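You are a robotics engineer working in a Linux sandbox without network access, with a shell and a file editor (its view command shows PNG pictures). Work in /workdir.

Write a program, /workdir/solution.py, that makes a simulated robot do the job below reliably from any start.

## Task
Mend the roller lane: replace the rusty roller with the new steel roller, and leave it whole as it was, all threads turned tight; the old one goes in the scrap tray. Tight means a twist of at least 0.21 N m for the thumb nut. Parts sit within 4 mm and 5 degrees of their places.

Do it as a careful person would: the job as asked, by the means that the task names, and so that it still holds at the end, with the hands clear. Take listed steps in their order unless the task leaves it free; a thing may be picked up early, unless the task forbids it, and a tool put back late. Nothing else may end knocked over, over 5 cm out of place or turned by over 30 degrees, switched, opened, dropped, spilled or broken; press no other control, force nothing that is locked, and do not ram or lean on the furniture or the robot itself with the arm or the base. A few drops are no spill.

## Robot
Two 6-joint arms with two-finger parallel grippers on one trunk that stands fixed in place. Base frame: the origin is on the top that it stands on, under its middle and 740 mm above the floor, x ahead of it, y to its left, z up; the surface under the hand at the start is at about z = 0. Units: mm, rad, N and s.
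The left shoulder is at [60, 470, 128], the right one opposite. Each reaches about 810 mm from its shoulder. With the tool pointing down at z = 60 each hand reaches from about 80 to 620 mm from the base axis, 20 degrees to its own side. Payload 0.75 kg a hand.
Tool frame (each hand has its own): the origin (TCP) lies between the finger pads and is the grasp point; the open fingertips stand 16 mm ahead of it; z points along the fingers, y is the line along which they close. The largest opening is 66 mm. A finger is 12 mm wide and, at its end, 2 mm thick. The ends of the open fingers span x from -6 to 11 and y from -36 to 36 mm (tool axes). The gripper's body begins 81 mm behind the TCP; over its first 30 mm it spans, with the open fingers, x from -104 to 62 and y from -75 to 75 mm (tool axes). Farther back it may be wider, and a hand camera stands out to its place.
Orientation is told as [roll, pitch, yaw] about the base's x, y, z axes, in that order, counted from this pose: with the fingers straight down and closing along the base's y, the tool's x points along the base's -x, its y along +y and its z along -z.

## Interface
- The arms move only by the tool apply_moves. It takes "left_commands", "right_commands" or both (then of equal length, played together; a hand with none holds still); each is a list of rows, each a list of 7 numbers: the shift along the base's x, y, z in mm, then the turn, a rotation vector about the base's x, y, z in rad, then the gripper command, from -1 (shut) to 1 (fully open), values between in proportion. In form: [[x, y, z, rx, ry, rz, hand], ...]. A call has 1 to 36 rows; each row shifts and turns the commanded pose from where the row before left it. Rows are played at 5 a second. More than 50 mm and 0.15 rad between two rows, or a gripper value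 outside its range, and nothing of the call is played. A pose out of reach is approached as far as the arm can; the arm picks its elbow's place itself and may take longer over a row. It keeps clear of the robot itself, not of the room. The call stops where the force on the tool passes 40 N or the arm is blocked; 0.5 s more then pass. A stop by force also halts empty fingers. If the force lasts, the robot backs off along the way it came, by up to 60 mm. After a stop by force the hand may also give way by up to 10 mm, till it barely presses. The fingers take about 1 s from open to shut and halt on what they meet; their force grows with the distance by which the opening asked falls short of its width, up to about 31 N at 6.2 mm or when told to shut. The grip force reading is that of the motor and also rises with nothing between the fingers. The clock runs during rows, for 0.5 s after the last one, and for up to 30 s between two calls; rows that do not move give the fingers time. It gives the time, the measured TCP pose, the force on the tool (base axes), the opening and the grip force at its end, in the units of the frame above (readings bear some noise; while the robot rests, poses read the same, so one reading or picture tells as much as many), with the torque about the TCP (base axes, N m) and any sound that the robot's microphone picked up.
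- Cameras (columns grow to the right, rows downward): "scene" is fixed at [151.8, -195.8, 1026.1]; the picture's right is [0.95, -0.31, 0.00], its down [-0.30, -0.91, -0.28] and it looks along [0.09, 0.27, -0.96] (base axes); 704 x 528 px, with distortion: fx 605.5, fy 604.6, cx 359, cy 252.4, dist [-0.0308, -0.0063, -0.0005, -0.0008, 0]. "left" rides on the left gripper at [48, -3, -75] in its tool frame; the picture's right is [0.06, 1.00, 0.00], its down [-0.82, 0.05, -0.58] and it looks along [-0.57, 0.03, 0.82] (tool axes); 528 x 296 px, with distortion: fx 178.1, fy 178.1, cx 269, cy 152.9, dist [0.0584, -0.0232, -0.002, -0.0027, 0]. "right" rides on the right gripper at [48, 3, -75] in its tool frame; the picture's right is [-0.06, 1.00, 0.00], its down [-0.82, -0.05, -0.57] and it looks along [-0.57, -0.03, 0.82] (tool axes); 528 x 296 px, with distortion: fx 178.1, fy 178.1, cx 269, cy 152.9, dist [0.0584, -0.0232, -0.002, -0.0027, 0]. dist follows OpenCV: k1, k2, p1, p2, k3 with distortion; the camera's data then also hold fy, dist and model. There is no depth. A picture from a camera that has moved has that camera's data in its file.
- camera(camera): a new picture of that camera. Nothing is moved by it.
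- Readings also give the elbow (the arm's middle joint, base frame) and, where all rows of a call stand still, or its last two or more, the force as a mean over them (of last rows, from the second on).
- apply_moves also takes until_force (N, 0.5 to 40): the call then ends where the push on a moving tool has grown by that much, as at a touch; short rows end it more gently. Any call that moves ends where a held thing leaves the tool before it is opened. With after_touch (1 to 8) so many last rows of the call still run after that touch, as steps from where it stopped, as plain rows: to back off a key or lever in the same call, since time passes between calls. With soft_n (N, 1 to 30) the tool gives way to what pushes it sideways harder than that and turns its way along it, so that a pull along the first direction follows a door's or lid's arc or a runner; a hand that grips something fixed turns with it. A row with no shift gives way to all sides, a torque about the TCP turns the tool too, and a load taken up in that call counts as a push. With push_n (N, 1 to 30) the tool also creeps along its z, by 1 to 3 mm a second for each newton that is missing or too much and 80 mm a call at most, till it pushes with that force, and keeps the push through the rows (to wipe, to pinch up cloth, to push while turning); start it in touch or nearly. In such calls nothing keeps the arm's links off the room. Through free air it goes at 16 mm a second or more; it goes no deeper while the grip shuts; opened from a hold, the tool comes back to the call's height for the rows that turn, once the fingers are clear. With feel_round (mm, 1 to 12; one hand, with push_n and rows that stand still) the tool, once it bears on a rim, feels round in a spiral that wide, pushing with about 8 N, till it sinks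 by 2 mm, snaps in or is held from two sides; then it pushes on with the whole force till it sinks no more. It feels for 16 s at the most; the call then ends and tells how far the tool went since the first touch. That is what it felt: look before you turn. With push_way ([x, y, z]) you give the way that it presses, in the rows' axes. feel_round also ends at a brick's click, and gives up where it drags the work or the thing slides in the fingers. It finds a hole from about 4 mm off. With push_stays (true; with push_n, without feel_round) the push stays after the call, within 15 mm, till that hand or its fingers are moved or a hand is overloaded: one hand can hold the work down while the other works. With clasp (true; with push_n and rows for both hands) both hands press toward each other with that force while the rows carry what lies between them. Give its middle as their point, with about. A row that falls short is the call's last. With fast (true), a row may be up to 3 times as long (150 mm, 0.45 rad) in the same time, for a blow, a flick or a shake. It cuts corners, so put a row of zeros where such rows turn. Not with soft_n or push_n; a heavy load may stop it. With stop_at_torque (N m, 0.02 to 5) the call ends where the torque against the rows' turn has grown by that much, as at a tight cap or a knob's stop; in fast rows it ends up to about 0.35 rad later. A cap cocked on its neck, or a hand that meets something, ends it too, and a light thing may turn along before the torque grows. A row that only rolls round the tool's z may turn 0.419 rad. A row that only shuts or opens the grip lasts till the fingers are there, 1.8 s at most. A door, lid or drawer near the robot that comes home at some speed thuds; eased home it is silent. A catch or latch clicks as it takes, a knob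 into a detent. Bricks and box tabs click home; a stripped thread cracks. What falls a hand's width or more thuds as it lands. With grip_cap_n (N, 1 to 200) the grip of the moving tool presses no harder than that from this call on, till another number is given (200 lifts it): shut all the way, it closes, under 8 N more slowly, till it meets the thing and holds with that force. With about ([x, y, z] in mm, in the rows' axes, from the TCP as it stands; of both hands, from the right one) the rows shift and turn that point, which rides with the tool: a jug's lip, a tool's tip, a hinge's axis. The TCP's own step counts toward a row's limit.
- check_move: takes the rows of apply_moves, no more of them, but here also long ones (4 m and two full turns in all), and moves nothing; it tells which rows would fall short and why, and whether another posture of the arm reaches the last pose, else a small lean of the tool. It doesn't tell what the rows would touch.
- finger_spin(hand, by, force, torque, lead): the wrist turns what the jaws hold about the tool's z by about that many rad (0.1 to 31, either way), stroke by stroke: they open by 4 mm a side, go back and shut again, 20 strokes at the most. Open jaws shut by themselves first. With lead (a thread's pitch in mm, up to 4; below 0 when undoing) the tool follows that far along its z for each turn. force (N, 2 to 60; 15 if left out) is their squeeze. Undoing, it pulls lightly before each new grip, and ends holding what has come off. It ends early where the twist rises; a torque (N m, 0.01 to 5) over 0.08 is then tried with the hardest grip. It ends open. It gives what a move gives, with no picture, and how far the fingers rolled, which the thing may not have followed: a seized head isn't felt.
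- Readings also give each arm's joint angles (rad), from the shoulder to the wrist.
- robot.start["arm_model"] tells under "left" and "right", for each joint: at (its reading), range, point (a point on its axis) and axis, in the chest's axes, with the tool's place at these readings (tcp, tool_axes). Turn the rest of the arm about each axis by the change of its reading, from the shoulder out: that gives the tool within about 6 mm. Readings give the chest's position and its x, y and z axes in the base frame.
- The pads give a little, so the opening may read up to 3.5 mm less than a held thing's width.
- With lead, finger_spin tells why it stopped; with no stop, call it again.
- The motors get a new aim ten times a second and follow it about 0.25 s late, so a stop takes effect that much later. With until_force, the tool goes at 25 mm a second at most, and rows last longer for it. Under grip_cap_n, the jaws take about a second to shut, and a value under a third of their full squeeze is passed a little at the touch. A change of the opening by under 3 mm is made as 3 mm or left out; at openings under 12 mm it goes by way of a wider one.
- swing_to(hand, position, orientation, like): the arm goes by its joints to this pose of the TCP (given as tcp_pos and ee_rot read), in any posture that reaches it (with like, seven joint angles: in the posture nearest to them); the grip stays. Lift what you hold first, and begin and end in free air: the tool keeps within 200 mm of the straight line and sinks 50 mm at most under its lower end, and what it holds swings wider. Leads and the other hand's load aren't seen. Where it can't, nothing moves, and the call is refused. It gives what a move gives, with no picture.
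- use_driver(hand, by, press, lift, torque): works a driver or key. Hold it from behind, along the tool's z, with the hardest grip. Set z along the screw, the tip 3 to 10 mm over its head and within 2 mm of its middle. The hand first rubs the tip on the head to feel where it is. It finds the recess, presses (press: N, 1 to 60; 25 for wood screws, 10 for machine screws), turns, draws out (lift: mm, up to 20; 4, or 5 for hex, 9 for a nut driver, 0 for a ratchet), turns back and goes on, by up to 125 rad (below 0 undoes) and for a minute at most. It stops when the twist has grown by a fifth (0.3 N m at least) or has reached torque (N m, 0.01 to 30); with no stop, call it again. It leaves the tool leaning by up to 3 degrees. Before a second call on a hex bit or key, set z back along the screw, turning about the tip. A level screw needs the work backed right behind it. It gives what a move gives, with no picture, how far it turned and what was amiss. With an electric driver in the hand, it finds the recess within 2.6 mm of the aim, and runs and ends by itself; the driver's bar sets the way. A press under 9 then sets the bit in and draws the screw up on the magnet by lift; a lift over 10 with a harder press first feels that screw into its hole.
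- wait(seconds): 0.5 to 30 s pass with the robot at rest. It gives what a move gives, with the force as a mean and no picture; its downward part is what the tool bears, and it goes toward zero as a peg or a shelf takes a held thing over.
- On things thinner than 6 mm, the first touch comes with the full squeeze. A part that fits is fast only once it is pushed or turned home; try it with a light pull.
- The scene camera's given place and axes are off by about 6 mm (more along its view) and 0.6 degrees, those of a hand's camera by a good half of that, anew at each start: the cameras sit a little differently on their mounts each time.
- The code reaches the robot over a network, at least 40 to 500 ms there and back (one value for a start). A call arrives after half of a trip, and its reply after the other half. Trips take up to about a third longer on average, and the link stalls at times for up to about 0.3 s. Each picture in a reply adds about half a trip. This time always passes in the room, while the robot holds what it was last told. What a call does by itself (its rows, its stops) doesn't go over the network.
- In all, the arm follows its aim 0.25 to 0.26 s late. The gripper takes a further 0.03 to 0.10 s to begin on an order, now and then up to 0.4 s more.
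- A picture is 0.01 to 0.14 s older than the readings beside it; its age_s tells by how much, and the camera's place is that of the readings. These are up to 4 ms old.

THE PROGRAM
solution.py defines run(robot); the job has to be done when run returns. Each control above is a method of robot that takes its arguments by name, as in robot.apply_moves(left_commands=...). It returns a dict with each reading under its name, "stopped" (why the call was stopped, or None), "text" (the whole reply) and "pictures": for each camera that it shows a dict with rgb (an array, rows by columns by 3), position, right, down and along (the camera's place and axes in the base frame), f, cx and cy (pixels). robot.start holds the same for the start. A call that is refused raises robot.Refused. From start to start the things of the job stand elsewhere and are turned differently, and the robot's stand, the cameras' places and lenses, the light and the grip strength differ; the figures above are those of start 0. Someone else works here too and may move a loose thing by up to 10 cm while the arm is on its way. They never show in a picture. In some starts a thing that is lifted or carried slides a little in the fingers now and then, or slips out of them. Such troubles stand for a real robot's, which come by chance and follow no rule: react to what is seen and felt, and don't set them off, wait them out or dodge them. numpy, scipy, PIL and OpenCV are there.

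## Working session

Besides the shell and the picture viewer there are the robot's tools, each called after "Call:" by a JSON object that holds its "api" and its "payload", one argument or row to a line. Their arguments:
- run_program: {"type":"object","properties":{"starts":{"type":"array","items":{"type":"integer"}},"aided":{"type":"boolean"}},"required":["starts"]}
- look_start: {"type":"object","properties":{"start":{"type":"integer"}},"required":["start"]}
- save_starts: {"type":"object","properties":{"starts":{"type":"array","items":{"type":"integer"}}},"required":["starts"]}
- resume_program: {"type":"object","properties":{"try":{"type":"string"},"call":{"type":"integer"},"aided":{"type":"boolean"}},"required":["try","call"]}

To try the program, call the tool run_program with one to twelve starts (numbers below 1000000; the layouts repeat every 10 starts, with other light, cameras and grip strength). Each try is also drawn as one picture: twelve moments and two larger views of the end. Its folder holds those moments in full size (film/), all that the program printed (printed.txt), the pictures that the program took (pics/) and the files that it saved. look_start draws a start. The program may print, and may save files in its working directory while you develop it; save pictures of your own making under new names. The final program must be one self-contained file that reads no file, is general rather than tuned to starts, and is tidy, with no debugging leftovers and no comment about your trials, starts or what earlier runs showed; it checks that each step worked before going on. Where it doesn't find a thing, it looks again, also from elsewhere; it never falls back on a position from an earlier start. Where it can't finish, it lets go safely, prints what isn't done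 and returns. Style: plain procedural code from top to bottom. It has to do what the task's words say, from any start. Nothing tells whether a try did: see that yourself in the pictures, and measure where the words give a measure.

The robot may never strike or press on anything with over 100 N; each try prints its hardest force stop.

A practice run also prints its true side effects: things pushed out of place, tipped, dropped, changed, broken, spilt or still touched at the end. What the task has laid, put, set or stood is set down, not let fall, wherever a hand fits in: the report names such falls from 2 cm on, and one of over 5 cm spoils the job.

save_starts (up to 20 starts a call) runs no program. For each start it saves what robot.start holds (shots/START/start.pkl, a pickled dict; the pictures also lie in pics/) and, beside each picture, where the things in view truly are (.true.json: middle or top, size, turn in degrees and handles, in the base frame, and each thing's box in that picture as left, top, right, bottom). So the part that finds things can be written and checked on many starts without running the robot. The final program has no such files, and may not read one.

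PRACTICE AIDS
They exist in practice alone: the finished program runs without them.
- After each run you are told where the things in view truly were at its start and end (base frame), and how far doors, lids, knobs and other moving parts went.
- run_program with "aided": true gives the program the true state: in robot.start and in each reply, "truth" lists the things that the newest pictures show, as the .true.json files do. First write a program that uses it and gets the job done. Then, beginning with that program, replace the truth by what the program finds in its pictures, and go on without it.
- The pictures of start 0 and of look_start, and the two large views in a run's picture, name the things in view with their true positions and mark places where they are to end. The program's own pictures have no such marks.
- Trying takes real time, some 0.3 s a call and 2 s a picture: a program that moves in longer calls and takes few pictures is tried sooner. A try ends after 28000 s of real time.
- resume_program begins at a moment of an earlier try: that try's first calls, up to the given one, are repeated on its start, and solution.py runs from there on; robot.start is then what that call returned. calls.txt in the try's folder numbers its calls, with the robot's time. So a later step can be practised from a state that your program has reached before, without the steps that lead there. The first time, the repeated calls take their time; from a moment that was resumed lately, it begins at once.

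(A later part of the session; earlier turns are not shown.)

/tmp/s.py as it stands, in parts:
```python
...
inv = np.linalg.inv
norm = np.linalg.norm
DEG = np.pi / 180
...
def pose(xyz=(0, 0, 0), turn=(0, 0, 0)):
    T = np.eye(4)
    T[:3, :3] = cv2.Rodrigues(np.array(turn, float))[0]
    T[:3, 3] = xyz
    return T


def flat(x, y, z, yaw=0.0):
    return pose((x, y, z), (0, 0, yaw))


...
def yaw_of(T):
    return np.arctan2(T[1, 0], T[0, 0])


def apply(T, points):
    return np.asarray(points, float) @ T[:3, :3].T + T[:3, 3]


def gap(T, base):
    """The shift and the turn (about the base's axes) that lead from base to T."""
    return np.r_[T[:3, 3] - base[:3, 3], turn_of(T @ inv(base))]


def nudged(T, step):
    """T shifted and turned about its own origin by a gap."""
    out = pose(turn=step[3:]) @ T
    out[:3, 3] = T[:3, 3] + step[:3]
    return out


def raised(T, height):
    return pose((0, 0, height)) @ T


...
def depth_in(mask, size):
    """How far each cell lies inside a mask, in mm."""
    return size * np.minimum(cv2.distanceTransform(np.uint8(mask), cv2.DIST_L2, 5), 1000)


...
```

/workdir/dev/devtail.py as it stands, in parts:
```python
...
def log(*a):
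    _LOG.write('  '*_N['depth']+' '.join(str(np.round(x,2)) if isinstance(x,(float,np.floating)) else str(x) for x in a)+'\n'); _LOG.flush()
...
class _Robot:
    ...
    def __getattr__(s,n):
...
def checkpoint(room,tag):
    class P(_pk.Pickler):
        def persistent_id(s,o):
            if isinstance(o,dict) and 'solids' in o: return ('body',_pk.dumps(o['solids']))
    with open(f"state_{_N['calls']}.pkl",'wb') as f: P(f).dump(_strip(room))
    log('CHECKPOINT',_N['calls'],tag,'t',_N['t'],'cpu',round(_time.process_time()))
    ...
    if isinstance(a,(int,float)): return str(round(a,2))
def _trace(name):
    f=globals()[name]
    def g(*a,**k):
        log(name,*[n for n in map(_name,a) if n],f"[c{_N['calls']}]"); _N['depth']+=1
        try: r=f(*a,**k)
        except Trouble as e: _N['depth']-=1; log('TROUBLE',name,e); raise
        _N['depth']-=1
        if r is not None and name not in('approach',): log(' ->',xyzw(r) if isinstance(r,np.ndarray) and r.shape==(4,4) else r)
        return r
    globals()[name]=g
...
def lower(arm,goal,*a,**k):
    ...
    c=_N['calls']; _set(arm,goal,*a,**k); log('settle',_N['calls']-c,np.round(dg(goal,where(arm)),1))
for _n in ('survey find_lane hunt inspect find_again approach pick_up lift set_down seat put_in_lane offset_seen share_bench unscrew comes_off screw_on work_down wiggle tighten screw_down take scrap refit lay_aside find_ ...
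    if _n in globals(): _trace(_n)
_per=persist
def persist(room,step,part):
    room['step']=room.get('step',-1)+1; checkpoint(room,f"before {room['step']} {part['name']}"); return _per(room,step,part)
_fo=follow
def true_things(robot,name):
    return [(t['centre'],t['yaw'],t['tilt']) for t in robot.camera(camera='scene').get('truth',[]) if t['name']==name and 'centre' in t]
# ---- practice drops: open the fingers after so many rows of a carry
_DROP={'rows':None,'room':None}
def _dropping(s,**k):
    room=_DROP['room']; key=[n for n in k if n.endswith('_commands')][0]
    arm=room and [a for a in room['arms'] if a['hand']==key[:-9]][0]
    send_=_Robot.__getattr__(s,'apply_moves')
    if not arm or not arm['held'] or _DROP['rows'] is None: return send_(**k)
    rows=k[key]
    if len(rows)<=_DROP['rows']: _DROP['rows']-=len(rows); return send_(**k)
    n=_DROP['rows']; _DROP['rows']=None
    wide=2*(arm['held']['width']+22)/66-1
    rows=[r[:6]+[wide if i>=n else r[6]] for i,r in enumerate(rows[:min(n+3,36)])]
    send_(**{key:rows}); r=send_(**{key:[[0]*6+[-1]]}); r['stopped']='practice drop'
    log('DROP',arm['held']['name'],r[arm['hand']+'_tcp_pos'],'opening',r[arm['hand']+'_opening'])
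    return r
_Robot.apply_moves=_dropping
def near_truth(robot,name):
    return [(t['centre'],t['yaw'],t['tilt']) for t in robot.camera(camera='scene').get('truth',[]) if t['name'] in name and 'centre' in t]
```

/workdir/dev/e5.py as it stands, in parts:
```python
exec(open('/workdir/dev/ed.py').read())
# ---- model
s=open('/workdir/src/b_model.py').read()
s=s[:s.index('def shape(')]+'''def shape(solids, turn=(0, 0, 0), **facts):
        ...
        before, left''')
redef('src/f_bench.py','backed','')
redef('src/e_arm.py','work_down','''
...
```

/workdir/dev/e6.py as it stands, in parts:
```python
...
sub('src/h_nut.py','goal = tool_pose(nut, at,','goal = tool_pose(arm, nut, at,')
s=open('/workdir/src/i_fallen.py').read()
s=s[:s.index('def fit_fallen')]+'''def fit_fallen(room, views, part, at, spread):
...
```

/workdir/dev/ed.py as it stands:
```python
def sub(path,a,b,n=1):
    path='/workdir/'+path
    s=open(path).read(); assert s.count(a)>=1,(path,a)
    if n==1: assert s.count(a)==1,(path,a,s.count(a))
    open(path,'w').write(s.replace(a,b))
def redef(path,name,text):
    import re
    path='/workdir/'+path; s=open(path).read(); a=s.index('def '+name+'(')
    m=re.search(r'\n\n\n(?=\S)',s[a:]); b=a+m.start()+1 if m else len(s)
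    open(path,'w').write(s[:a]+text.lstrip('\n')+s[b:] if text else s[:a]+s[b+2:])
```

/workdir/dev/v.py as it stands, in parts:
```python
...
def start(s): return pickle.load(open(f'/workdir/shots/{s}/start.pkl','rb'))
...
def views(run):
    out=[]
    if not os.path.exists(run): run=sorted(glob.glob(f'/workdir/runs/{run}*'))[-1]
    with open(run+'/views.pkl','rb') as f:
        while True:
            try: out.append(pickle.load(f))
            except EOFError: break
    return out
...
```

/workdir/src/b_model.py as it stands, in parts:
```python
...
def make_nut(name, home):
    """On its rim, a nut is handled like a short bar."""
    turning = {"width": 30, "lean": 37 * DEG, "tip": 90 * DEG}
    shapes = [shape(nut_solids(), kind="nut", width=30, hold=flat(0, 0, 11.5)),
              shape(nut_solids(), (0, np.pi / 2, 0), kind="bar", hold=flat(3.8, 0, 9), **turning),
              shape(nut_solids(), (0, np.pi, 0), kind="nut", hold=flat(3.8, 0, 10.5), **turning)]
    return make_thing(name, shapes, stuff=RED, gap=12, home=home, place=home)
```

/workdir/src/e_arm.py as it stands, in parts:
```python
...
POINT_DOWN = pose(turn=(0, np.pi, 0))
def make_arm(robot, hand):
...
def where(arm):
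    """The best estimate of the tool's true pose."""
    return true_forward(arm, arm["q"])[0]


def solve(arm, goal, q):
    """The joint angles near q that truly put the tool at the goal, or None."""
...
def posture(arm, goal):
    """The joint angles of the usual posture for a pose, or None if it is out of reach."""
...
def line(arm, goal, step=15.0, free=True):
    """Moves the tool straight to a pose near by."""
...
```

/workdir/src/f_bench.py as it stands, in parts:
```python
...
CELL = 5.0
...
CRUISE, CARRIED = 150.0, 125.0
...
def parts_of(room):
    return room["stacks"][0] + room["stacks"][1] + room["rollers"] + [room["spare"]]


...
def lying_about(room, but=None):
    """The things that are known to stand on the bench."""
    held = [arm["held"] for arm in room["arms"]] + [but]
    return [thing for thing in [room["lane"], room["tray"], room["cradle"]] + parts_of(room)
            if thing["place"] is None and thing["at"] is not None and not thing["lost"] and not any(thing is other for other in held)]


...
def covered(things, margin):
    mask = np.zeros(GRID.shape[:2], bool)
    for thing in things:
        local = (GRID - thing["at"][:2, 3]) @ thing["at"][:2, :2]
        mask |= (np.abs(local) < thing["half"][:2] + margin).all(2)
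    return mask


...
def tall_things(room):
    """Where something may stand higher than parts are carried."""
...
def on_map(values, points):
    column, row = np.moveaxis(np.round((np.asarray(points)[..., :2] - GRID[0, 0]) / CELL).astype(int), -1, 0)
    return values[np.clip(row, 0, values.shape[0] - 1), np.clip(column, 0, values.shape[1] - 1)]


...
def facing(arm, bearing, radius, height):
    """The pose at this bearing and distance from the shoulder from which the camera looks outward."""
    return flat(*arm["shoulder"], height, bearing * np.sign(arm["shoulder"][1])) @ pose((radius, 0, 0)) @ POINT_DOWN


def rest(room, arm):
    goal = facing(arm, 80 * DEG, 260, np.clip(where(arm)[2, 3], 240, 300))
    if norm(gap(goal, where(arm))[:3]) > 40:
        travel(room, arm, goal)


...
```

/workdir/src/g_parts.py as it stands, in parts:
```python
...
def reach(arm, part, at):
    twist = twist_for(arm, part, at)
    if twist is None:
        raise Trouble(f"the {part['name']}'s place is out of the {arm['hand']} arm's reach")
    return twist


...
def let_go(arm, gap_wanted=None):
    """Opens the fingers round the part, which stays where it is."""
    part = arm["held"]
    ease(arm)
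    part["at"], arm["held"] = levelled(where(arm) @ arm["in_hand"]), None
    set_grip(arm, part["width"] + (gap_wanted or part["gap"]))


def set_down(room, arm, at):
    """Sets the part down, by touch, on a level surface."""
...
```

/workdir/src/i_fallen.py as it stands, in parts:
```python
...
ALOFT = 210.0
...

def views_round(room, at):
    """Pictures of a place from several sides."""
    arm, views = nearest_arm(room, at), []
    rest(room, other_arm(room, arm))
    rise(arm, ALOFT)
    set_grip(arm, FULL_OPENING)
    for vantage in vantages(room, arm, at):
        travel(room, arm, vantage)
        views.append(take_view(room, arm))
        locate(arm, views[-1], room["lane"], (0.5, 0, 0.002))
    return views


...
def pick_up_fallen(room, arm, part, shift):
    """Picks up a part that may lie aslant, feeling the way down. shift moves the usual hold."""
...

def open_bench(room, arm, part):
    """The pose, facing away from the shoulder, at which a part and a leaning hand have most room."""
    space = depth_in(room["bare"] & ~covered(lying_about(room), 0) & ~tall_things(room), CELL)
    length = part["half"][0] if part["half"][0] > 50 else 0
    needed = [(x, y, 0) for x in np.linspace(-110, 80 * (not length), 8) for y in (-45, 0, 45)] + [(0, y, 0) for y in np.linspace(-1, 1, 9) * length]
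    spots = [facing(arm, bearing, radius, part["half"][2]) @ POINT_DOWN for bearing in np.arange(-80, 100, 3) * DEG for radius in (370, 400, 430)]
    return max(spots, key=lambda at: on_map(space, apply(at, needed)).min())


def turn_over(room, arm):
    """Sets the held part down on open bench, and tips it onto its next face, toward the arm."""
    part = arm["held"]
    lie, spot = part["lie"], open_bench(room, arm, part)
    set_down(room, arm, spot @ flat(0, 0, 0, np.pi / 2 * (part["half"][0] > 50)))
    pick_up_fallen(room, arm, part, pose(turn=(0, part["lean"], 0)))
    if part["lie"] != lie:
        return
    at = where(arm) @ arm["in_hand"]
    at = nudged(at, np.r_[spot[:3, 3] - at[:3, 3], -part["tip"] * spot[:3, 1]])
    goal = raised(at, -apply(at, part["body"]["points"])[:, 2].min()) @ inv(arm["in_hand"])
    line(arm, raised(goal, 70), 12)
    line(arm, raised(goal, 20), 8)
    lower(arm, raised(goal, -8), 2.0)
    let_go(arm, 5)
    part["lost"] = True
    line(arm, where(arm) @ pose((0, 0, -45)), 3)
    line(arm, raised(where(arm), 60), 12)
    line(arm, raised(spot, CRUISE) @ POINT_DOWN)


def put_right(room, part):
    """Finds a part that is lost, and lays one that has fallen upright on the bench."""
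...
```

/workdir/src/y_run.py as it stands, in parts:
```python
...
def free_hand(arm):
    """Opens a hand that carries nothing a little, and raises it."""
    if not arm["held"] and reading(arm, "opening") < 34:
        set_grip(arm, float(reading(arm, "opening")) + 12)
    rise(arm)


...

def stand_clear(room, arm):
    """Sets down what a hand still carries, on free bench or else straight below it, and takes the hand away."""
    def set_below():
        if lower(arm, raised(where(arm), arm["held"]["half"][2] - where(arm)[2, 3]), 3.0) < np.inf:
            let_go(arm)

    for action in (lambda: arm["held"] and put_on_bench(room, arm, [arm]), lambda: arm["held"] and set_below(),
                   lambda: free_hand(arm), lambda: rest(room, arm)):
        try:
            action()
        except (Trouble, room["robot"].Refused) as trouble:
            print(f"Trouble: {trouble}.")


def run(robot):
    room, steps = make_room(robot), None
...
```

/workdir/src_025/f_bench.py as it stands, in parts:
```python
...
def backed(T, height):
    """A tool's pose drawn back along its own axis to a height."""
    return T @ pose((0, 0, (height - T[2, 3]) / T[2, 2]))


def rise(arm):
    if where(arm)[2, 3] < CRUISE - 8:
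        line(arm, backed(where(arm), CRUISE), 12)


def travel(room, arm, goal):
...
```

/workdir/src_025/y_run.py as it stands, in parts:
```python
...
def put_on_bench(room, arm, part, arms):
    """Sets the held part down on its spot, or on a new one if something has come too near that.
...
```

```bash
cd /workdir && cat > dev/e7.py <<'E'
exec(open('/workdir/dev/ed.py').read())
redef('src/f_bench.py','rise','''
def rise(arm):
    if where(arm)[2, 3] < CRUISE - 8:
        line(arm, backed(where(arm), CRUISE), 12)
''')
s=open('/workdir/src/i_fallen.py').read().replace('rise(arm, ALOFT)','go_aloft(arm)').replace('''def views_round(''','''def go_aloft(arm):
    """Raises a hand over anything that may have come to stick up."""
    rise(arm)
    T = where(arm)
    out = T[:2, 3] - arm["shoulder"]
    if T[2, 3] < ALOFT - 15:
        line(arm, flat(*(arm["shoulder"] + out * min(1, 495 / norm(out))), ALOFT, yaw_of(T @ POINT_DOWN)) @ POINT_DOWN)


def views_round(''')
open('/workdir/src/i_fallen.py','w').write(s)
redef('src/i_fallen.py','open_bench','''
def open_bench(room, arm, part):
    """The pose at which a part and a hand that leans along its x have most room. Its y points to or from the shoulder."""
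    space = depth_in(room["bare"] & ~covered(lying_about(room), 0) & ~tall_things(room), CELL)
    needed = [(x, y, 0) for x in np.linspace(-110, 90 if part["lean"] else 0, 8) for y in (-50, 0, 50)]
    needed += [(0, y, 0) for y in np.linspace(-1, 1, 9) * part["half"][0]]
    spots = [facing(arm, bearing, radius, part["half"][2]) @ POINT_DOWN @ flat(0, 0, 0, side * np.pi / 2)
             for bearing in np.arange(-80, 100, 3) * DEG for radius in (340, 380, 420, 460) for side in (-1, 1)]
    return max(spots, key=lambda at: on_map(space, apply(at, needed)).min())
''')
redef('src/i_fallen.py','turn_over','''
def turn_over(room, arm):
    """Sets the held part down on open bench, takes it anew, and tips it onto its next face."""
    part = arm["held"]
    lie, spot = part["lie"], open_bench(room, arm, part)
    set_down(room, arm, spot @ flat(0, 0, 0, np.pi / 2 * (part["half"][0] > 50)))
    heading = yaw_of(inv(part["at"] @ reach(arm, part, part["at"])) @ spot) * (part["kind"] == "nut")
    pick_up_fallen(room, arm, part, flat(0, 0, 0, heading) @ pose(turn=(0, part["lean"], 0)))
    if part["lie"] != lie:
        return
    quarters = np.round(yaw_of(inv(spot) @ where(arm) @ arm["in_hand"]) / (np.pi / 2))
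    at = spot @ pose(turn=(0, -part["tip"], 0)) @ flat(0, 0, 0, quarters * np.pi / 2)
    goal = raised(at, -apply(at, part["body"]["points"])[:, 2].min()) @ inv(arm["in_hand"])
    line(arm, raised(goal, 90), 12)
    line(arm, raised(goal, 20), 8)
    lower(arm, raised(goal, -8), 2.0)
    let_go(arm, 5)
    part["lost"] = True
    line(arm, where(arm) @ pose((0, 0, -45)), 3)
    line(arm, raised(where(arm), 70), 12)
    line(arm, flat(*where(arm)[:2, 3], CRUISE, yaw_of(spot) + np.pi / 2 * quarters * (part["half"][0] > 50)) @ POINT_DOWN)
''')
sub('src/b_model.py','hold=flat(3.8, 0, 9), **turning','hold=flat(3.8, 0, 10), **turning')
redef('src/y_run.py','stand_clear','''
def stand_clear(room, arm):
    """Sets down what a hand still carries, on free bench or else straight below it, and takes the hand away."""
    for last_resort in (False, True):
        try:
            if arm["held"] and last_resort:
                lower(arm, raised(where(arm), -where(arm)[2, 3]), 3.0)
                let_go(arm)
            elif arm["held"]:
                put_on_bench(room, arm, [arm])
            free_hand(arm)
            return rest(room, arm)
        except (Trouble, room["robot"].Refused) as trouble:
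            print(f"Trouble: {trouble}.")
''')
s=open('/workdir/dev/devtail.py').read()
s=s[:s.index('_per=persist')].replace('find_fallen recover','find_fallen put_right turn_over pick_up_fallen open_bench views_round put_on_bench stand_clear')+'''_per=persist
def persist(room,step,part):
    room['step']=room.get('step',-1)+1; checkpoint(room,f"before {room['step']} {part['name']}"); return _per(room,step,part)
def eul(T): return np.round(np.r_[T[:3,3],Rotation.from_matrix(T[:3,:3]).as_euler('xyz')/DEG])
def truth_of(part):
    name=part['name'].replace('far ','').replace('near ','').replace('new','steel')
    tr=[(t['centre'],t['yaw'],t['tilt']) for t in _N['truth'] or [] if t['name']==name and 'centre' in t]
    return min(tr,key=lambda t:norm(np.array(t[0])-part['at'][:3,3])) if tr else None
_bm=best_match
def best_match(votes,part,last):
    r=_bm(votes,part,last); log('match',len(votes),eul(r[0]),r[1]); return r
_rec=recognise
def recognise(room,views,part,guesses,scales):
    ok=_rec(room,views,part,guesses,scales); log(f"v{views[-1].get('n')} recognise",ok,'lie',part['lie'],eul(part['at']),'TRUE',truth_of(part)); return ok
_ff=fit_fallen
def fit_fallen(room,views,part,at,spread):
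    r=_ff(room,views,part,at,spread); _N.setdefault('ff',[]).append((part['lie'],round(r[1],2))); return r
_rec2=recognise
def recognise(*a):
    _N['ff']=[]; ok=_rec2(*a); log('  shares',{k:float(max(s for l,s in _N['ff'] if l==k)) for k,_ in _N['ff']}); return ok
_pr=put_right
def put_right(room,part):
    if part['lost'] or part['fallen']:
        room['part']=part['name']; checkpoint(room,'put_right '+part['name']); return _pr(room,part)
_to=turn_over
def turn_over(room,arm):
    room['part']=arm['held']['name']; checkpoint(room,'turn_over'); return _to(room,arm)
_plan=plan
def plan(room):
    steps=_plan(room); room['steps']=[(s.__name__ if s.__name__!='g' else [k for k,v in globals().items() if v is s][0],p['name']) for s,p in steps]; return steps
def part_named(room,name): return [p for p in parts_of(room) if p['name']==name][0]
def carry_on(room):
    for s,n in room['steps'][room['step']:]:
        room['step']-=0; persist(room,globals()[s],part_named(room,n))
# ---- practice drops: open the fingers after so many rows of a carry
_DROP={'rows':None,'room':None,'p':lambda part:0,'rng':np.random.default_rng(0),'max':45}
def _dropping(s,**k):
    room=_DROP['room']; key=[n for n in k if n.endswith('_commands')][0]
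    arm=room and [a for a in room['arms'] if a['hand']==key[:-9]][0]
    send_=_Robot.__getattr__(s,'apply_moves')
    if not arm or not arm['held'] or _DROP['rows'] is None: return send_(**k)
    rows=k[key]
    if len(rows)<=_DROP['rows']: _DROP['rows']-=len(rows); return send_(**k)
    n=_DROP['rows']; _DROP['rows']=None
    wide=2*(arm['held']['width']+14)/66-1
    rows=[r[:6]+[wide if i>=n else r[6]] for i,r in enumerate(rows[:min(n+3,36)])]
    send_(**{key:rows}); r=send_(**{key:[[0]*6+[-1]]}); r['stopped']='practice drop: the held thing left the tool'
    log('DROP',arm['held']['name'],r[arm['hand']+'_tcp_pos'],'opening',r[arm['hand']+'_opening'])
    return r
_Robot.apply_moves=_dropping
_lift=lift
def lift(room,arm,part,*a):
    _DROP['rows']=int(_DROP['rng'].integers(4,_DROP['max'])) if not part['fallen'] and _DROP['rng'].random()<_DROP['p'](part) else None
    return _lift(room,arm,part,*a)
_mr=make_room
def make_room(robot):
    _DROP['room']=_mr(robot); _DROP['rng']=np.random.default_rng(int(abs(robot.start['left_tcp_pos'][0])*10)+_DROP.get('seed',0)); return _DROP['room']
_run=run
def run(robot): _run(_Robot(robot))
'''
s=s.replace('''def _trace(name):
    f=globals()[name]
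    def g(''','''def _trace(name):
    f=globals()[name]
    @_ft.wraps(f)
    def g(''').replace('''(s.__name__ if s.__name__!='g' else [k for k,v in globals().items() if v is s][0],p['name'])''',"(s.__name__,p['name'])").replace('''    for s,n in room['steps'][room['step']:]:
        room['step']-=0; persist''','''    first=room['step']; room['step']-=1
    for s,n in room['steps'][first:]:
        persist''')
open('/workdir/dev/devtail.py','w').write(s)
E
python3 dev/e7.py; sed -n '/^def turn_over/,/^def put_right/p' src/i_fallen.py | head -5; cat > dev/k1.py <<'E'
exec(open('/workdir/dev/v.py').read())
class R: start=start(1000)
arm=make_arm(R,'left')
def check(T0,T1):
    q=posture(arm,T0)
    if q is None: return 'no start'
    way=gap(T1,T0); qs=[]
    for k in range(1,21):
        q=solve(arm,nudged(T0,way*k/20),q)
        if q is None: return 'fail'
        qs.append(q)
    qs=np.array(qs); return np.round(qs[-1],2),np.round(qs[:,4].min(),2)
for r in (340,460):
  for side in (-1,1):
    spot=facing(arm,0.3,r,9)@POINT_DOWN@flat(0,0,0,side*np.pi/2)
    for quarters in (1,-1):
        T0=spot@flat(0,0,140,quarters*np.pi/2)@POINT_DOWN
        T1=spot@pose(turn=(0,-62*DEG,0))@flat(0,0,12,quarters*np.pi/2)@POINT_DOWN
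        print('bar',r,side,quarters,check(T0,T1))
    T0=backed(spot@pose(turn=(0,37*DEG,0))@flat(0,0,12)@POINT_DOWN,160); T1=spot@pose(turn=(0,-53*DEG,0))@flat(0,0,12)@POINT_DOWN
    print('nut',r,side,posture(arm,T0),check(T0,T1))
E
python3 dev/k1.py
```

```text
def turn_over(room, arm):
    """Sets the held part down on open bench, takes it anew, and tips it onto its next face."""
    part = arm["held"]
    lie, spot = part["lie"], open_bench(room, arm, part)
    set_down(room, arm, spot @ flat(0, 0, 0, np.pi / 2 * (part["half"][0] > 50)))
bar 340 -1 1 (array([-0.8 ,  0.56,  1.94,  0.89,  1.44, -1.02]), np.float64(1.22))
bar 340 -1 -1 no start
nut 340 -1 [ 0.3   0.23  1.64 -0.52  1.67 -0.91] (array([-0.76,  0.47,  1.98,  0.83,  1.33, -2.52]), np.float64(1.06))
bar 340 1 1 no start
bar 340 1 -1 (array([ 0.2 ,  0.56,  1.95, -0.89,  1.44,  1.02]), np.float64(1.22))
nut 340 1 [-0.9   0.23  1.64  0.52  1.67  0.91] (array([ 0.16,  0.47,  1.98, -0.83,  1.33,  2.52]), np.float64(1.06))
bar 460 -1 1 (array([-0.69,  0.81,  1.41,  0.96,  1.55, -0.75]), np.float64(1.36))
bar 460 -1 -1 no start
nut 460 -1 [ 0.17  0.59  1.06 -0.58  1.78 -1.14] (array([-0.65,  0.74,  1.45,  0.86,  1.45, -2.26]), np.float64(1.23))
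bar 460 1 1 no start
bar 460 1 -1 (array([ 0.09,  0.81,  1.41, -0.96,  1.55,  0.74]), np.float64(1.36))
nut 460 1 [-0.77  0.59  1.06  0.58  1.78  1.14] (array([ 0.05,  0.74,  1.45, -0.86,  1.45,  2.26]), np.float64(1.23))
```

```bash
cd /workdir && wc -l src/*.py dev/devtail.py && cat src/y_run.py
```

```text
   66 src/a_geom.py
  117 src/b_model.py
  288 src/c_vision.py
   63 src/d_fingers.py
  329 src/e_arm.py
  353 src/f_bench.py
  195 src/g_parts.py
  103 src/h_nut.py
  250 src/i_fallen.py
  123 src/y_run.py
  177 dev/devtail.py
 2064 total


# ---------------------------------------------------------------- the job

def take(room, arm, part):
    """Gets a part into this arm's fingers. What it cannot reach, the other arm brings to the bench between them."""
    other = other_arm(room, arm)
    if arm["held"] is part:
        return
    if other["held"] is not part and twist_for(arm, part, position(room, part)) is None or (
            part["place"] is not None and arm is not room["worker"]):
        rest(room, arm)
        pick_up(room, other, part)
    if other["held"] is part:
        put_on_bench(room, other, [other, arm])
    rest(room, other)
    if part["kind"] == "nut" and part["place"] is not None:
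        unscrew(room, arm, part)
        return
    if part["kind"] == "roller" and part["place"] is None:
        find_again(room, arm, part)
    pick_up(room, arm, part)


def lay_aside(room, part):
    arm = room["worker"]
    if part["place"] is not None:
        take(room, arm, part)
    if arm["held"]:
        put_on_bench(room, arm, [arm])


def scrap(room, roller):
    tray = room["tray"]
    arm = nearest_arm(room, tray["at"])
    take(room, arm, roller)
    find_again(room, arm, tray)
    set_down(room, arm, tray["at"] @ flat(0, 0, 2.5))
    find_again(room, arm, tray)
    if (np.abs(apply(inv(tray["at"]), roller["at"][:3, 3])[:2]) > 35).any():
        lose(room, roller, "is not in the tray")


def refit(room, part):
    take(room, room["worker"], part)
    put_in_lane(room, room["worker"])


def screw_on(room, nut):
    arm = room["worker"]
    if nut["place"] is None:
        take(room, arm, nut)
        start_nut(room, arm, nut)
    else:
        approach(room, arm, nut)
    screw_down(room, arm, nut)
    free_hand(arm)


def free_hand(arm):
    """Opens a hand that carries nothing a little, and raises it."""
    if not arm["held"] and reading(arm, "opening") < 34:
        set_grip(arm, float(reading(arm, "opening")) + 12)
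    rise(arm)


def persist(room, step, part):
    """Does a step of the job, and after trouble takes it up again from how things then stand."""
    for attempt in range(7):
        try:
            for arm in room["arms"] * (attempt > 0):
                free_hand(arm)
            put_right(room, part)
            return step(room, part)
        except (Trouble, room["robot"].Refused) as trouble:
            print(f"Trouble: {trouble}.")
    raise Trouble("it did not work in seven attempts")


def plan(room):
    """Gives the parts their spots on the bench, and lists the steps of the job."""
    worker, stacks, rusty, spare = room["worker"], room["stacks"], room["rusty"], room["spare"]
    share_bench(room, [rusty], [worker, other_arm(room, worker)])
    aside = stacks[0] + stacks[1] + [rusty] * (rusty["spot"] is None)
    share_bench(room, aside, [worker])
    steps = [(lay_aside, part) for part in aside]
    steps += [(refit, spare), (scrap, rusty)] if aside[-1] is rusty else [(scrap, rusty), (refit, spare)]
    return steps + [(refit, bar) for stack in stacks for bar in stack[:0:-1]] + [(screw_on, stack[0]) for stack in stacks]


def stand_clear(room, arm):
    """Sets down what a hand still carries, on free bench or else straight below it, and takes the hand away."""
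    for last_resort in (False, True):
        try:
            if arm["held"] and last_resort:
                lower(arm, raised(where(arm), -where(arm)[2, 3]), 3.0)
                let_go(arm)
            elif arm["held"]:
                put_on_bench(room, arm, [arm])
            free_hand(arm)
            return rest(room, arm)
        except (Trouble, room["robot"].Refused) as trouble:
            print(f"Trouble: {trouble}.")


def run(robot):
    room, steps = make_room(robot), None
    try:
        survey(room)
        steps = plan(room)
        while steps:
            persist(room, *steps[0])
            steps.pop(0)
    except (Trouble, robot.Refused) as trouble:
        print(f"Giving up: {trouble}.")
    for arm in room["arms"]:
        stand_clear(room, arm)
    if steps is None:
        print("Nothing is done: the lane is as it was.")
    elif steps:
        print("Not done: " + ", ".join(f"{step.__name__.replace('_', ' ')} the {part['name']}" for step, part in steps) + ".")
    else:
        print("The lane is mended, and the rusty roller is in the scrap tray.")
```

```bash
cd /workdir && cat src/i_fallen.py
```

```text
# ---------------------------------------------------------------- finding a part that has fallen

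RANDOM = np.random.default_rng(0)
ALOFT = 210.0
LEVEL = 8.0
LEVELS = np.arange(4.0, 150, LEVEL)
SPACE = np.vstack([np.dstack([GRID, np.full(GRID.shape[:2], z)]) for z in LEVELS])


def traces(room, view, stuff):
    """For each cell above the bench: 1 if the picture shows this material there and no known thing accounts for it,
    -1 if it shows another, 0 if it does not tell."""
    eye = inv(view["T"])
    pixels = np.dstack(np.meshgrid(*(np.arange(0, size, 2) for size in view["free"].shape[::-1])))
    depth, material = cast([(thing["body"], eye @ thing["at"]) for thing in lying_about(room)], rays(view, pixels).reshape(-1, 3))
    known = cv2.dilate(np.float32(material == stuff).reshape(pixels.shape[:2]), np.ones((3, 3)))
    seen = apply(eye, SPACE)
    places = project(view, seen)
    colour = cv2.morphologyEx(view["maps"][stuff][::2, ::2], cv2.MORPH_CLOSE, np.ones((9, 9) if stuff == RED else (1, 1)))
    sign = sample(np.minimum(2 * colour - 1, 1 - known), places / 2)
    hidden = seen[..., 2] > sample(np.float32(np.minimum(depth, 1e4)).reshape(known.shape), places / 2)
    tells = usable(view, places) & (seen[..., 2] > 0.3 * norm(seen, axis=2)) & ~hidden
    return (sign * tells).reshape(len(LEVELS), *GRID.shape[:2])


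def best_match(votes, part, last):
    """The pose at which a part best fills the cells that the pictures' traces agree on, and its score."""
    volume = sum(votes) / (sum(np.abs(vote) for vote in votes) + 1)
    length, width, _ = part["shapes"][0]["body"]["solids"][0][2]
    inner = np.c_[np.linspace(4 - length, length - 4, 17), np.resize([-0.4 * width, 0.4 * width], 17)]
    outer = np.vstack([inner[::2] * [1, 0] + [0, side * (width + 16)] for side in (-1, 1)] + [[-length - 16, 0], [length + 16, 0]] * 2)

    def values(lines, offsets):
        x, y, z, yaw, slope = lines.T[:, :, None]
        level = x + 1j * y + (offsets[:, 0] * np.cos(slope) + 1j * offsets[:, 1]) * np.exp(1j * yaw)
        z = z - offsets[:, 0] * np.sin(slope)
        cells = [np.maximum(z - LEVELS[0], 0) / LEVEL, (level.imag - GRID[0, 0, 1]) / CELL, (level.real - GRID[0, 0, 0]) / CELL]
        return np.where(z > 3, map_coordinates(volume, cells, order=1), -1)

    seeds = RANDOM.choice(SPACE.reshape(-1, 3)[volume.ravel() >= min(0.4, volume.max())], 40000)
    slopes = RANDOM.normal(0, 0.2, len(seeds)) * RANDOM.integers(2, size=len(seeds))
    lines = np.c_[seeds, yaw_of(last) + RANDOM.uniform(-0.5, 0.5, len(seeds)) * np.pi, slopes]
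    for spread in np.geomspace(10, 1, 9):
        lines[:, 4] *= length > 2 * width
        scores = values(lines, inner).mean(1) - np.maximum(values(lines, outer), 0).mean(1)
        scores -= norm(lines[:, :2] - last[:2, 3], axis=1) / 2500 + 0.1 * np.abs(lines[:, 4])
        best = lines[np.argsort(-scores)[:400]]
        lines = np.repeat(best, 10, 0) + RANDOM.normal(size=(4000, 5)) * spread * [1, 1, 0.7, 0.7 / length, 0.5 / length]
    return flat(*best[0, :4]) @ pose(turn=(0, best[0, 4], 0)), scores.max()


def fit_fallen(room, views, part, at, spread):
    """Fits a part's whole pose to the pictures in turn. Returns it, and the share of its edges that they show there."""
    cov, counts = np.diag(np.square(spread)), np.array([0, 20])
    for view in views:
        eye = inv(view["T"])
        others = [(thing["body"], eye @ thing["at"]) for thing in lying_about(room, part) if thing is not room["cradle"]]
        result = fit(view, part["body"], eye @ at, eye @ at, cov + np.diag(LOCAL_ERROR ** 2), others)
        if result["share"] > 0.3:
            at, cov = view["T"] @ result["T"], result["cov"]
        counts += result["count"], result["expected"]
    return at, counts[0] / counts[1]


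def recognise(room, views, part, guesses, scales):
    """Gives a part that of the guessed shapes and poses which fits the pictures best. Returns whether it fits well."""
    spread = np.array([10, 6, 8, 0.25, 0.06, 0.04] if part["half"][0] > 50 else [6, 6, 8, 0.2, 0.2, 0.3])
    fits = []
    for each, at in guesses:
        for scale in scales:
            at, share = fit_fallen(room, views, dict(part, **each), at, scale * spread)
        sunk = max(each["half"][2] - at[2, 3] - 2, 0)
        fits.append((share - 0.2 * (1 - at[2, 2]) - 0.015 * sunk, each, at))
    score, each, at = max(fits, key=lambda entry: entry[0])
    if score > 0.8 * part["share"]:
        part.update(each, at=at)
    return score > 0.8 * part["share"]


def ways_to_lie(part, at):
    """Each of a part's shapes, at the turns about a pose that the traces leave open."""
    for each in part["shapes"]:
        if each["kind"] != "bar":
            yield each, at
        elif each["half"][0] > 50:
            yield from ((each, at @ pose(turn=(roll_angle, 0, 0))) for roll_angle in (0, 0.6))
        else:
            yield from ((each, at @ flat(0, 0, 0, yaw)) for yaw in np.arange(0, 360, 40) * DEG)


def go_aloft(arm):
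    """Raises a hand over anything that may have come to stick up."""
    rise(arm)
    T = where(arm)
    out = T[:2, 3] - arm["shoulder"]
    if T[2, 3] < ALOFT - 15:
        line(arm, flat(*(arm["shoulder"] + out * min(1, 495 / norm(out))), ALOFT, yaw_of(T @ POINT_DOWN)) @ POINT_DOWN)


def views_round(room, at):
    """Pictures of a place from several sides."""
    arm, views = nearest_arm(room, at), []
    rest(room, other_arm(room, arm))
    go_aloft(arm)
    set_grip(arm, FULL_OPENING)
    for vantage in vantages(room, arm, at):
        travel(room, arm, vantage)
        views.append(take_view(room, arm))
        locate(arm, views[-1], room["lane"], (0.5, 0, 0.002))
    return views


def find_fallen(room, part):
    """Looks for a lost part round where it was last, then all over the bench, and makes sure of it from close by."""
    last, lane = part["at"], room["lane"]
    for arm in room["arms"]:
        go_aloft(arm)
    find_again(room, room["worker"], lane)
    votes = [traces(room, view, part["stuff"]) for view in views_round(room, last)]
    for overview in overviews(room):
        votes.append(traces(room, overview, part["stuff"]))
        guess, score = best_match(votes, part, last)
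        if score > 0.25:
            views = views_round(room, guess)
            votes += [traces(room, view, part["stuff"]) for view in views]
            guess, score = best_match(votes, part, last)
            if score > 0.3 and recognise(room, views, part, ways_to_lie(part, guess), (1, 0.5)):
                break
    else:
        raise Trouble(f"the {part['name']} cannot be found")
    part.update(lost=False, fallen=True, spot=None)
    off = inv(lane["at"] @ part["home"]) @ part["at"]
    height = np.clip(off[2, 3], 0, THREAD * (part["kind"] == "nut"))
    if part["lie"] == 0 and norm(off[:3, 3] - [0, 0, height]) + part["half"][0] * norm(off[1:3, 0]) * (part["kind"] != "nut") < 6:
        part.update(place=raised(part["home"], height), fallen=False)
        rebuild(room)


# ---------------------------------------------------------------- picking up a part that has fallen

def crowding(room, part, tool):
    """How deep the open fingers would be in other things at this pose of the tool."""
    corners = np.vstack([finger_corners(part["width"] + part["gap"], side) for side in (-1, 1)])
    points = apply(tool, np.vstack([corners + [0, play, 2] for play in (-2, 2)]))
    depth = 0.0
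    for thing in lying_about(room, part):
        local = apply(inv(thing["at"]), points)
        depth += np.maximum(top_view(thing["body"], local[:, :2])[1] - local[:, 2], 0).sum()
    return depth


def choose_hold(room, part):
    """Takes the hold along a part, or round it, that leaves the fingers most room. Returns the arm that reaches it."""
    if part["kind"] == "nut":
        shifts = [flat(0, 0, 0, yaw) for yaw in np.arange(-90, 90, 30) * DEG]
    else:
        shifts = [flat(x, 0, 0) for x in np.linspace(-0.3, 0.3, 9) * part["half"][0] * (part["half"][0] > 50)]
    choices = []
    for arm in room["arms"]:
        for shift in shifts:
            trial = dict(part, hold=shift @ part["shapes"][part["lie"]]["hold"])
            twist = twist_for(arm, trial, part["at"])
            if twist is not None:
                cost = crowding(room, part, tool_pose(arm, trial, part["at"], twist)) + 0.3 * abs(shift[0, 3])
                choices.append((cost + 50 * (arm is not room["worker"]) + RANDOM.uniform(0, 4), arm, trial["hold"], shift))
    if not choices:
        raise Trouble(f"the {part['name']} lies out of reach")
    return min(choices, key=lambda choice: choice[0])[1::2]


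def pick_up_fallen(room, arm, part, shift):
    """Picks up a part that may lie aslant, feeling the way down. shift moves the usual hold."""
    rest(room, other_arm(room, arm))
    go_aloft(arm)
    part["hold"] = shift @ part["shapes"][part["lie"]]["hold"]
    twist, views = reach(arm, part, part["at"]), []

    def above(height):
        return tool_pose(arm, part, part["at"], twist) @ pose((0, 0, -height))

    travel(room, arm, backed(above(0), max(CRUISE, above(80)[2, 3])))
    for height in (70, 35):
        set_grip(arm, part["width"] + part["gap"])
        line(arm, above(height), 12)
        views.append(take_view(room, arm))
        alike = [(each, part["at"]) for each in part["shapes"] if each["kind"] == part["kind"]]
        if not recognise(room, views, part, alike, (0.4,)):
            lose(room, part, "cannot be seen from close by")
        part["hold"] = shift @ part["hold"]
    set_grip(arm, part["width"] + part["gap"])
    settle(arm, above(30))
    if lower(arm, above(0), aslant=True) > 5:
        lose(room, part, "leaves the fingers no room")
    grip(room, arm, part)
    lift(room, arm, part, max(CRUISE, where(arm)[2, 3] + 90))


def open_bench(room, arm, part):
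    """The pose at which a part and a hand that leans along its x have most room. Its y points to or from the shoulder."""
    space = depth_in(room["bare"] & ~covered(lying_about(room), 0) & ~tall_things(room), CELL)
    needed = [(x, y, 0) for x in np.linspace(-110, 90 if part["lean"] else 0, 8) for y in (-50, 0, 50)]
    needed += [(0, y, 0) for y in np.linspace(-1, 1, 9) * part["half"][0]]
    spots = [facing(arm, bearing, radius, part["half"][2]) @ POINT_DOWN @ flat(0, 0, 0, side * np.pi / 2)
             for bearing in np.arange(-80, 100, 3) * DEG for radius in (340, 380, 420, 460) for side in (-1, 1)]
    return max(spots, key=lambda at: on_map(space, apply(at, needed)).min())


def turn_over(room, arm):
    """Sets the held part down on open bench, takes it anew, and tips it onto its next face."""
    part = arm["held"]
    lie, spot = part["lie"], open_bench(room, arm, part)
    set_down(room, arm, spot @ flat(0, 0, 0, np.pi / 2 * (part["half"][0] > 50)))
    heading = yaw_of(inv(part["at"] @ reach(arm, part, part["at"])) @ spot) * (part["kind"] == "nut")
    pick_up_fallen(room, arm, part, flat(0, 0, 0, heading) @ pose(turn=(0, part["lean"], 0)))
    if part["lie"] != lie:
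        return
    quarters = np.round(yaw_of(inv(spot) @ where(arm) @ arm["in_hand"]) / (np.pi / 2))
    at = spot @ pose(turn=(0, -part["tip"], 0)) @ flat(0, 0, 0, quarters * np.pi / 2)
    goal = raised(at, -apply(at, part["body"]["points"])[:, 2].min()) @ inv(arm["in_hand"])
    line(arm, raised(goal, 90), 12)
    line(arm, raised(goal, 20), 8)
    lower(arm, raised(goal, -8), 2.0)
    let_go(arm, 5)
    part["lost"] = True
    line(arm, where(arm) @ pose((0, 0, -45)), 3)
    line(arm, raised(where(arm), 70), 12)
    line(arm, flat(*where(arm)[:2, 3], CRUISE, yaw_of(spot) + np.pi / 2 * quarters * (part["half"][0] > 50)) @ POINT_DOWN)


def put_right(room, part):
    """Finds a part that is lost, and lays one that has fallen upright on the bench."""
    for _ in range(8):
        if part["lost"]:
            find_fallen(room, part)
        if not part["fallen"]:
            return
        arm = next((arm for arm in room["arms"] if arm["held"]), None)
        if arm is None:
            arm, shift = choose_hold(room, part)
            pick_up_fallen(room, arm, part, shift)
            line(arm, tool_pose(arm, part, levelled(where(arm) @ arm["in_hand"]), np.eye(4)))
        if part["lie"] > 0:
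            turn_over(room, arm)
        else:
            put_on_bench(room, arm, [arm])
            part["fallen"] = False
    raise Trouble(f"the {part['name']} cannot be laid upright")
```

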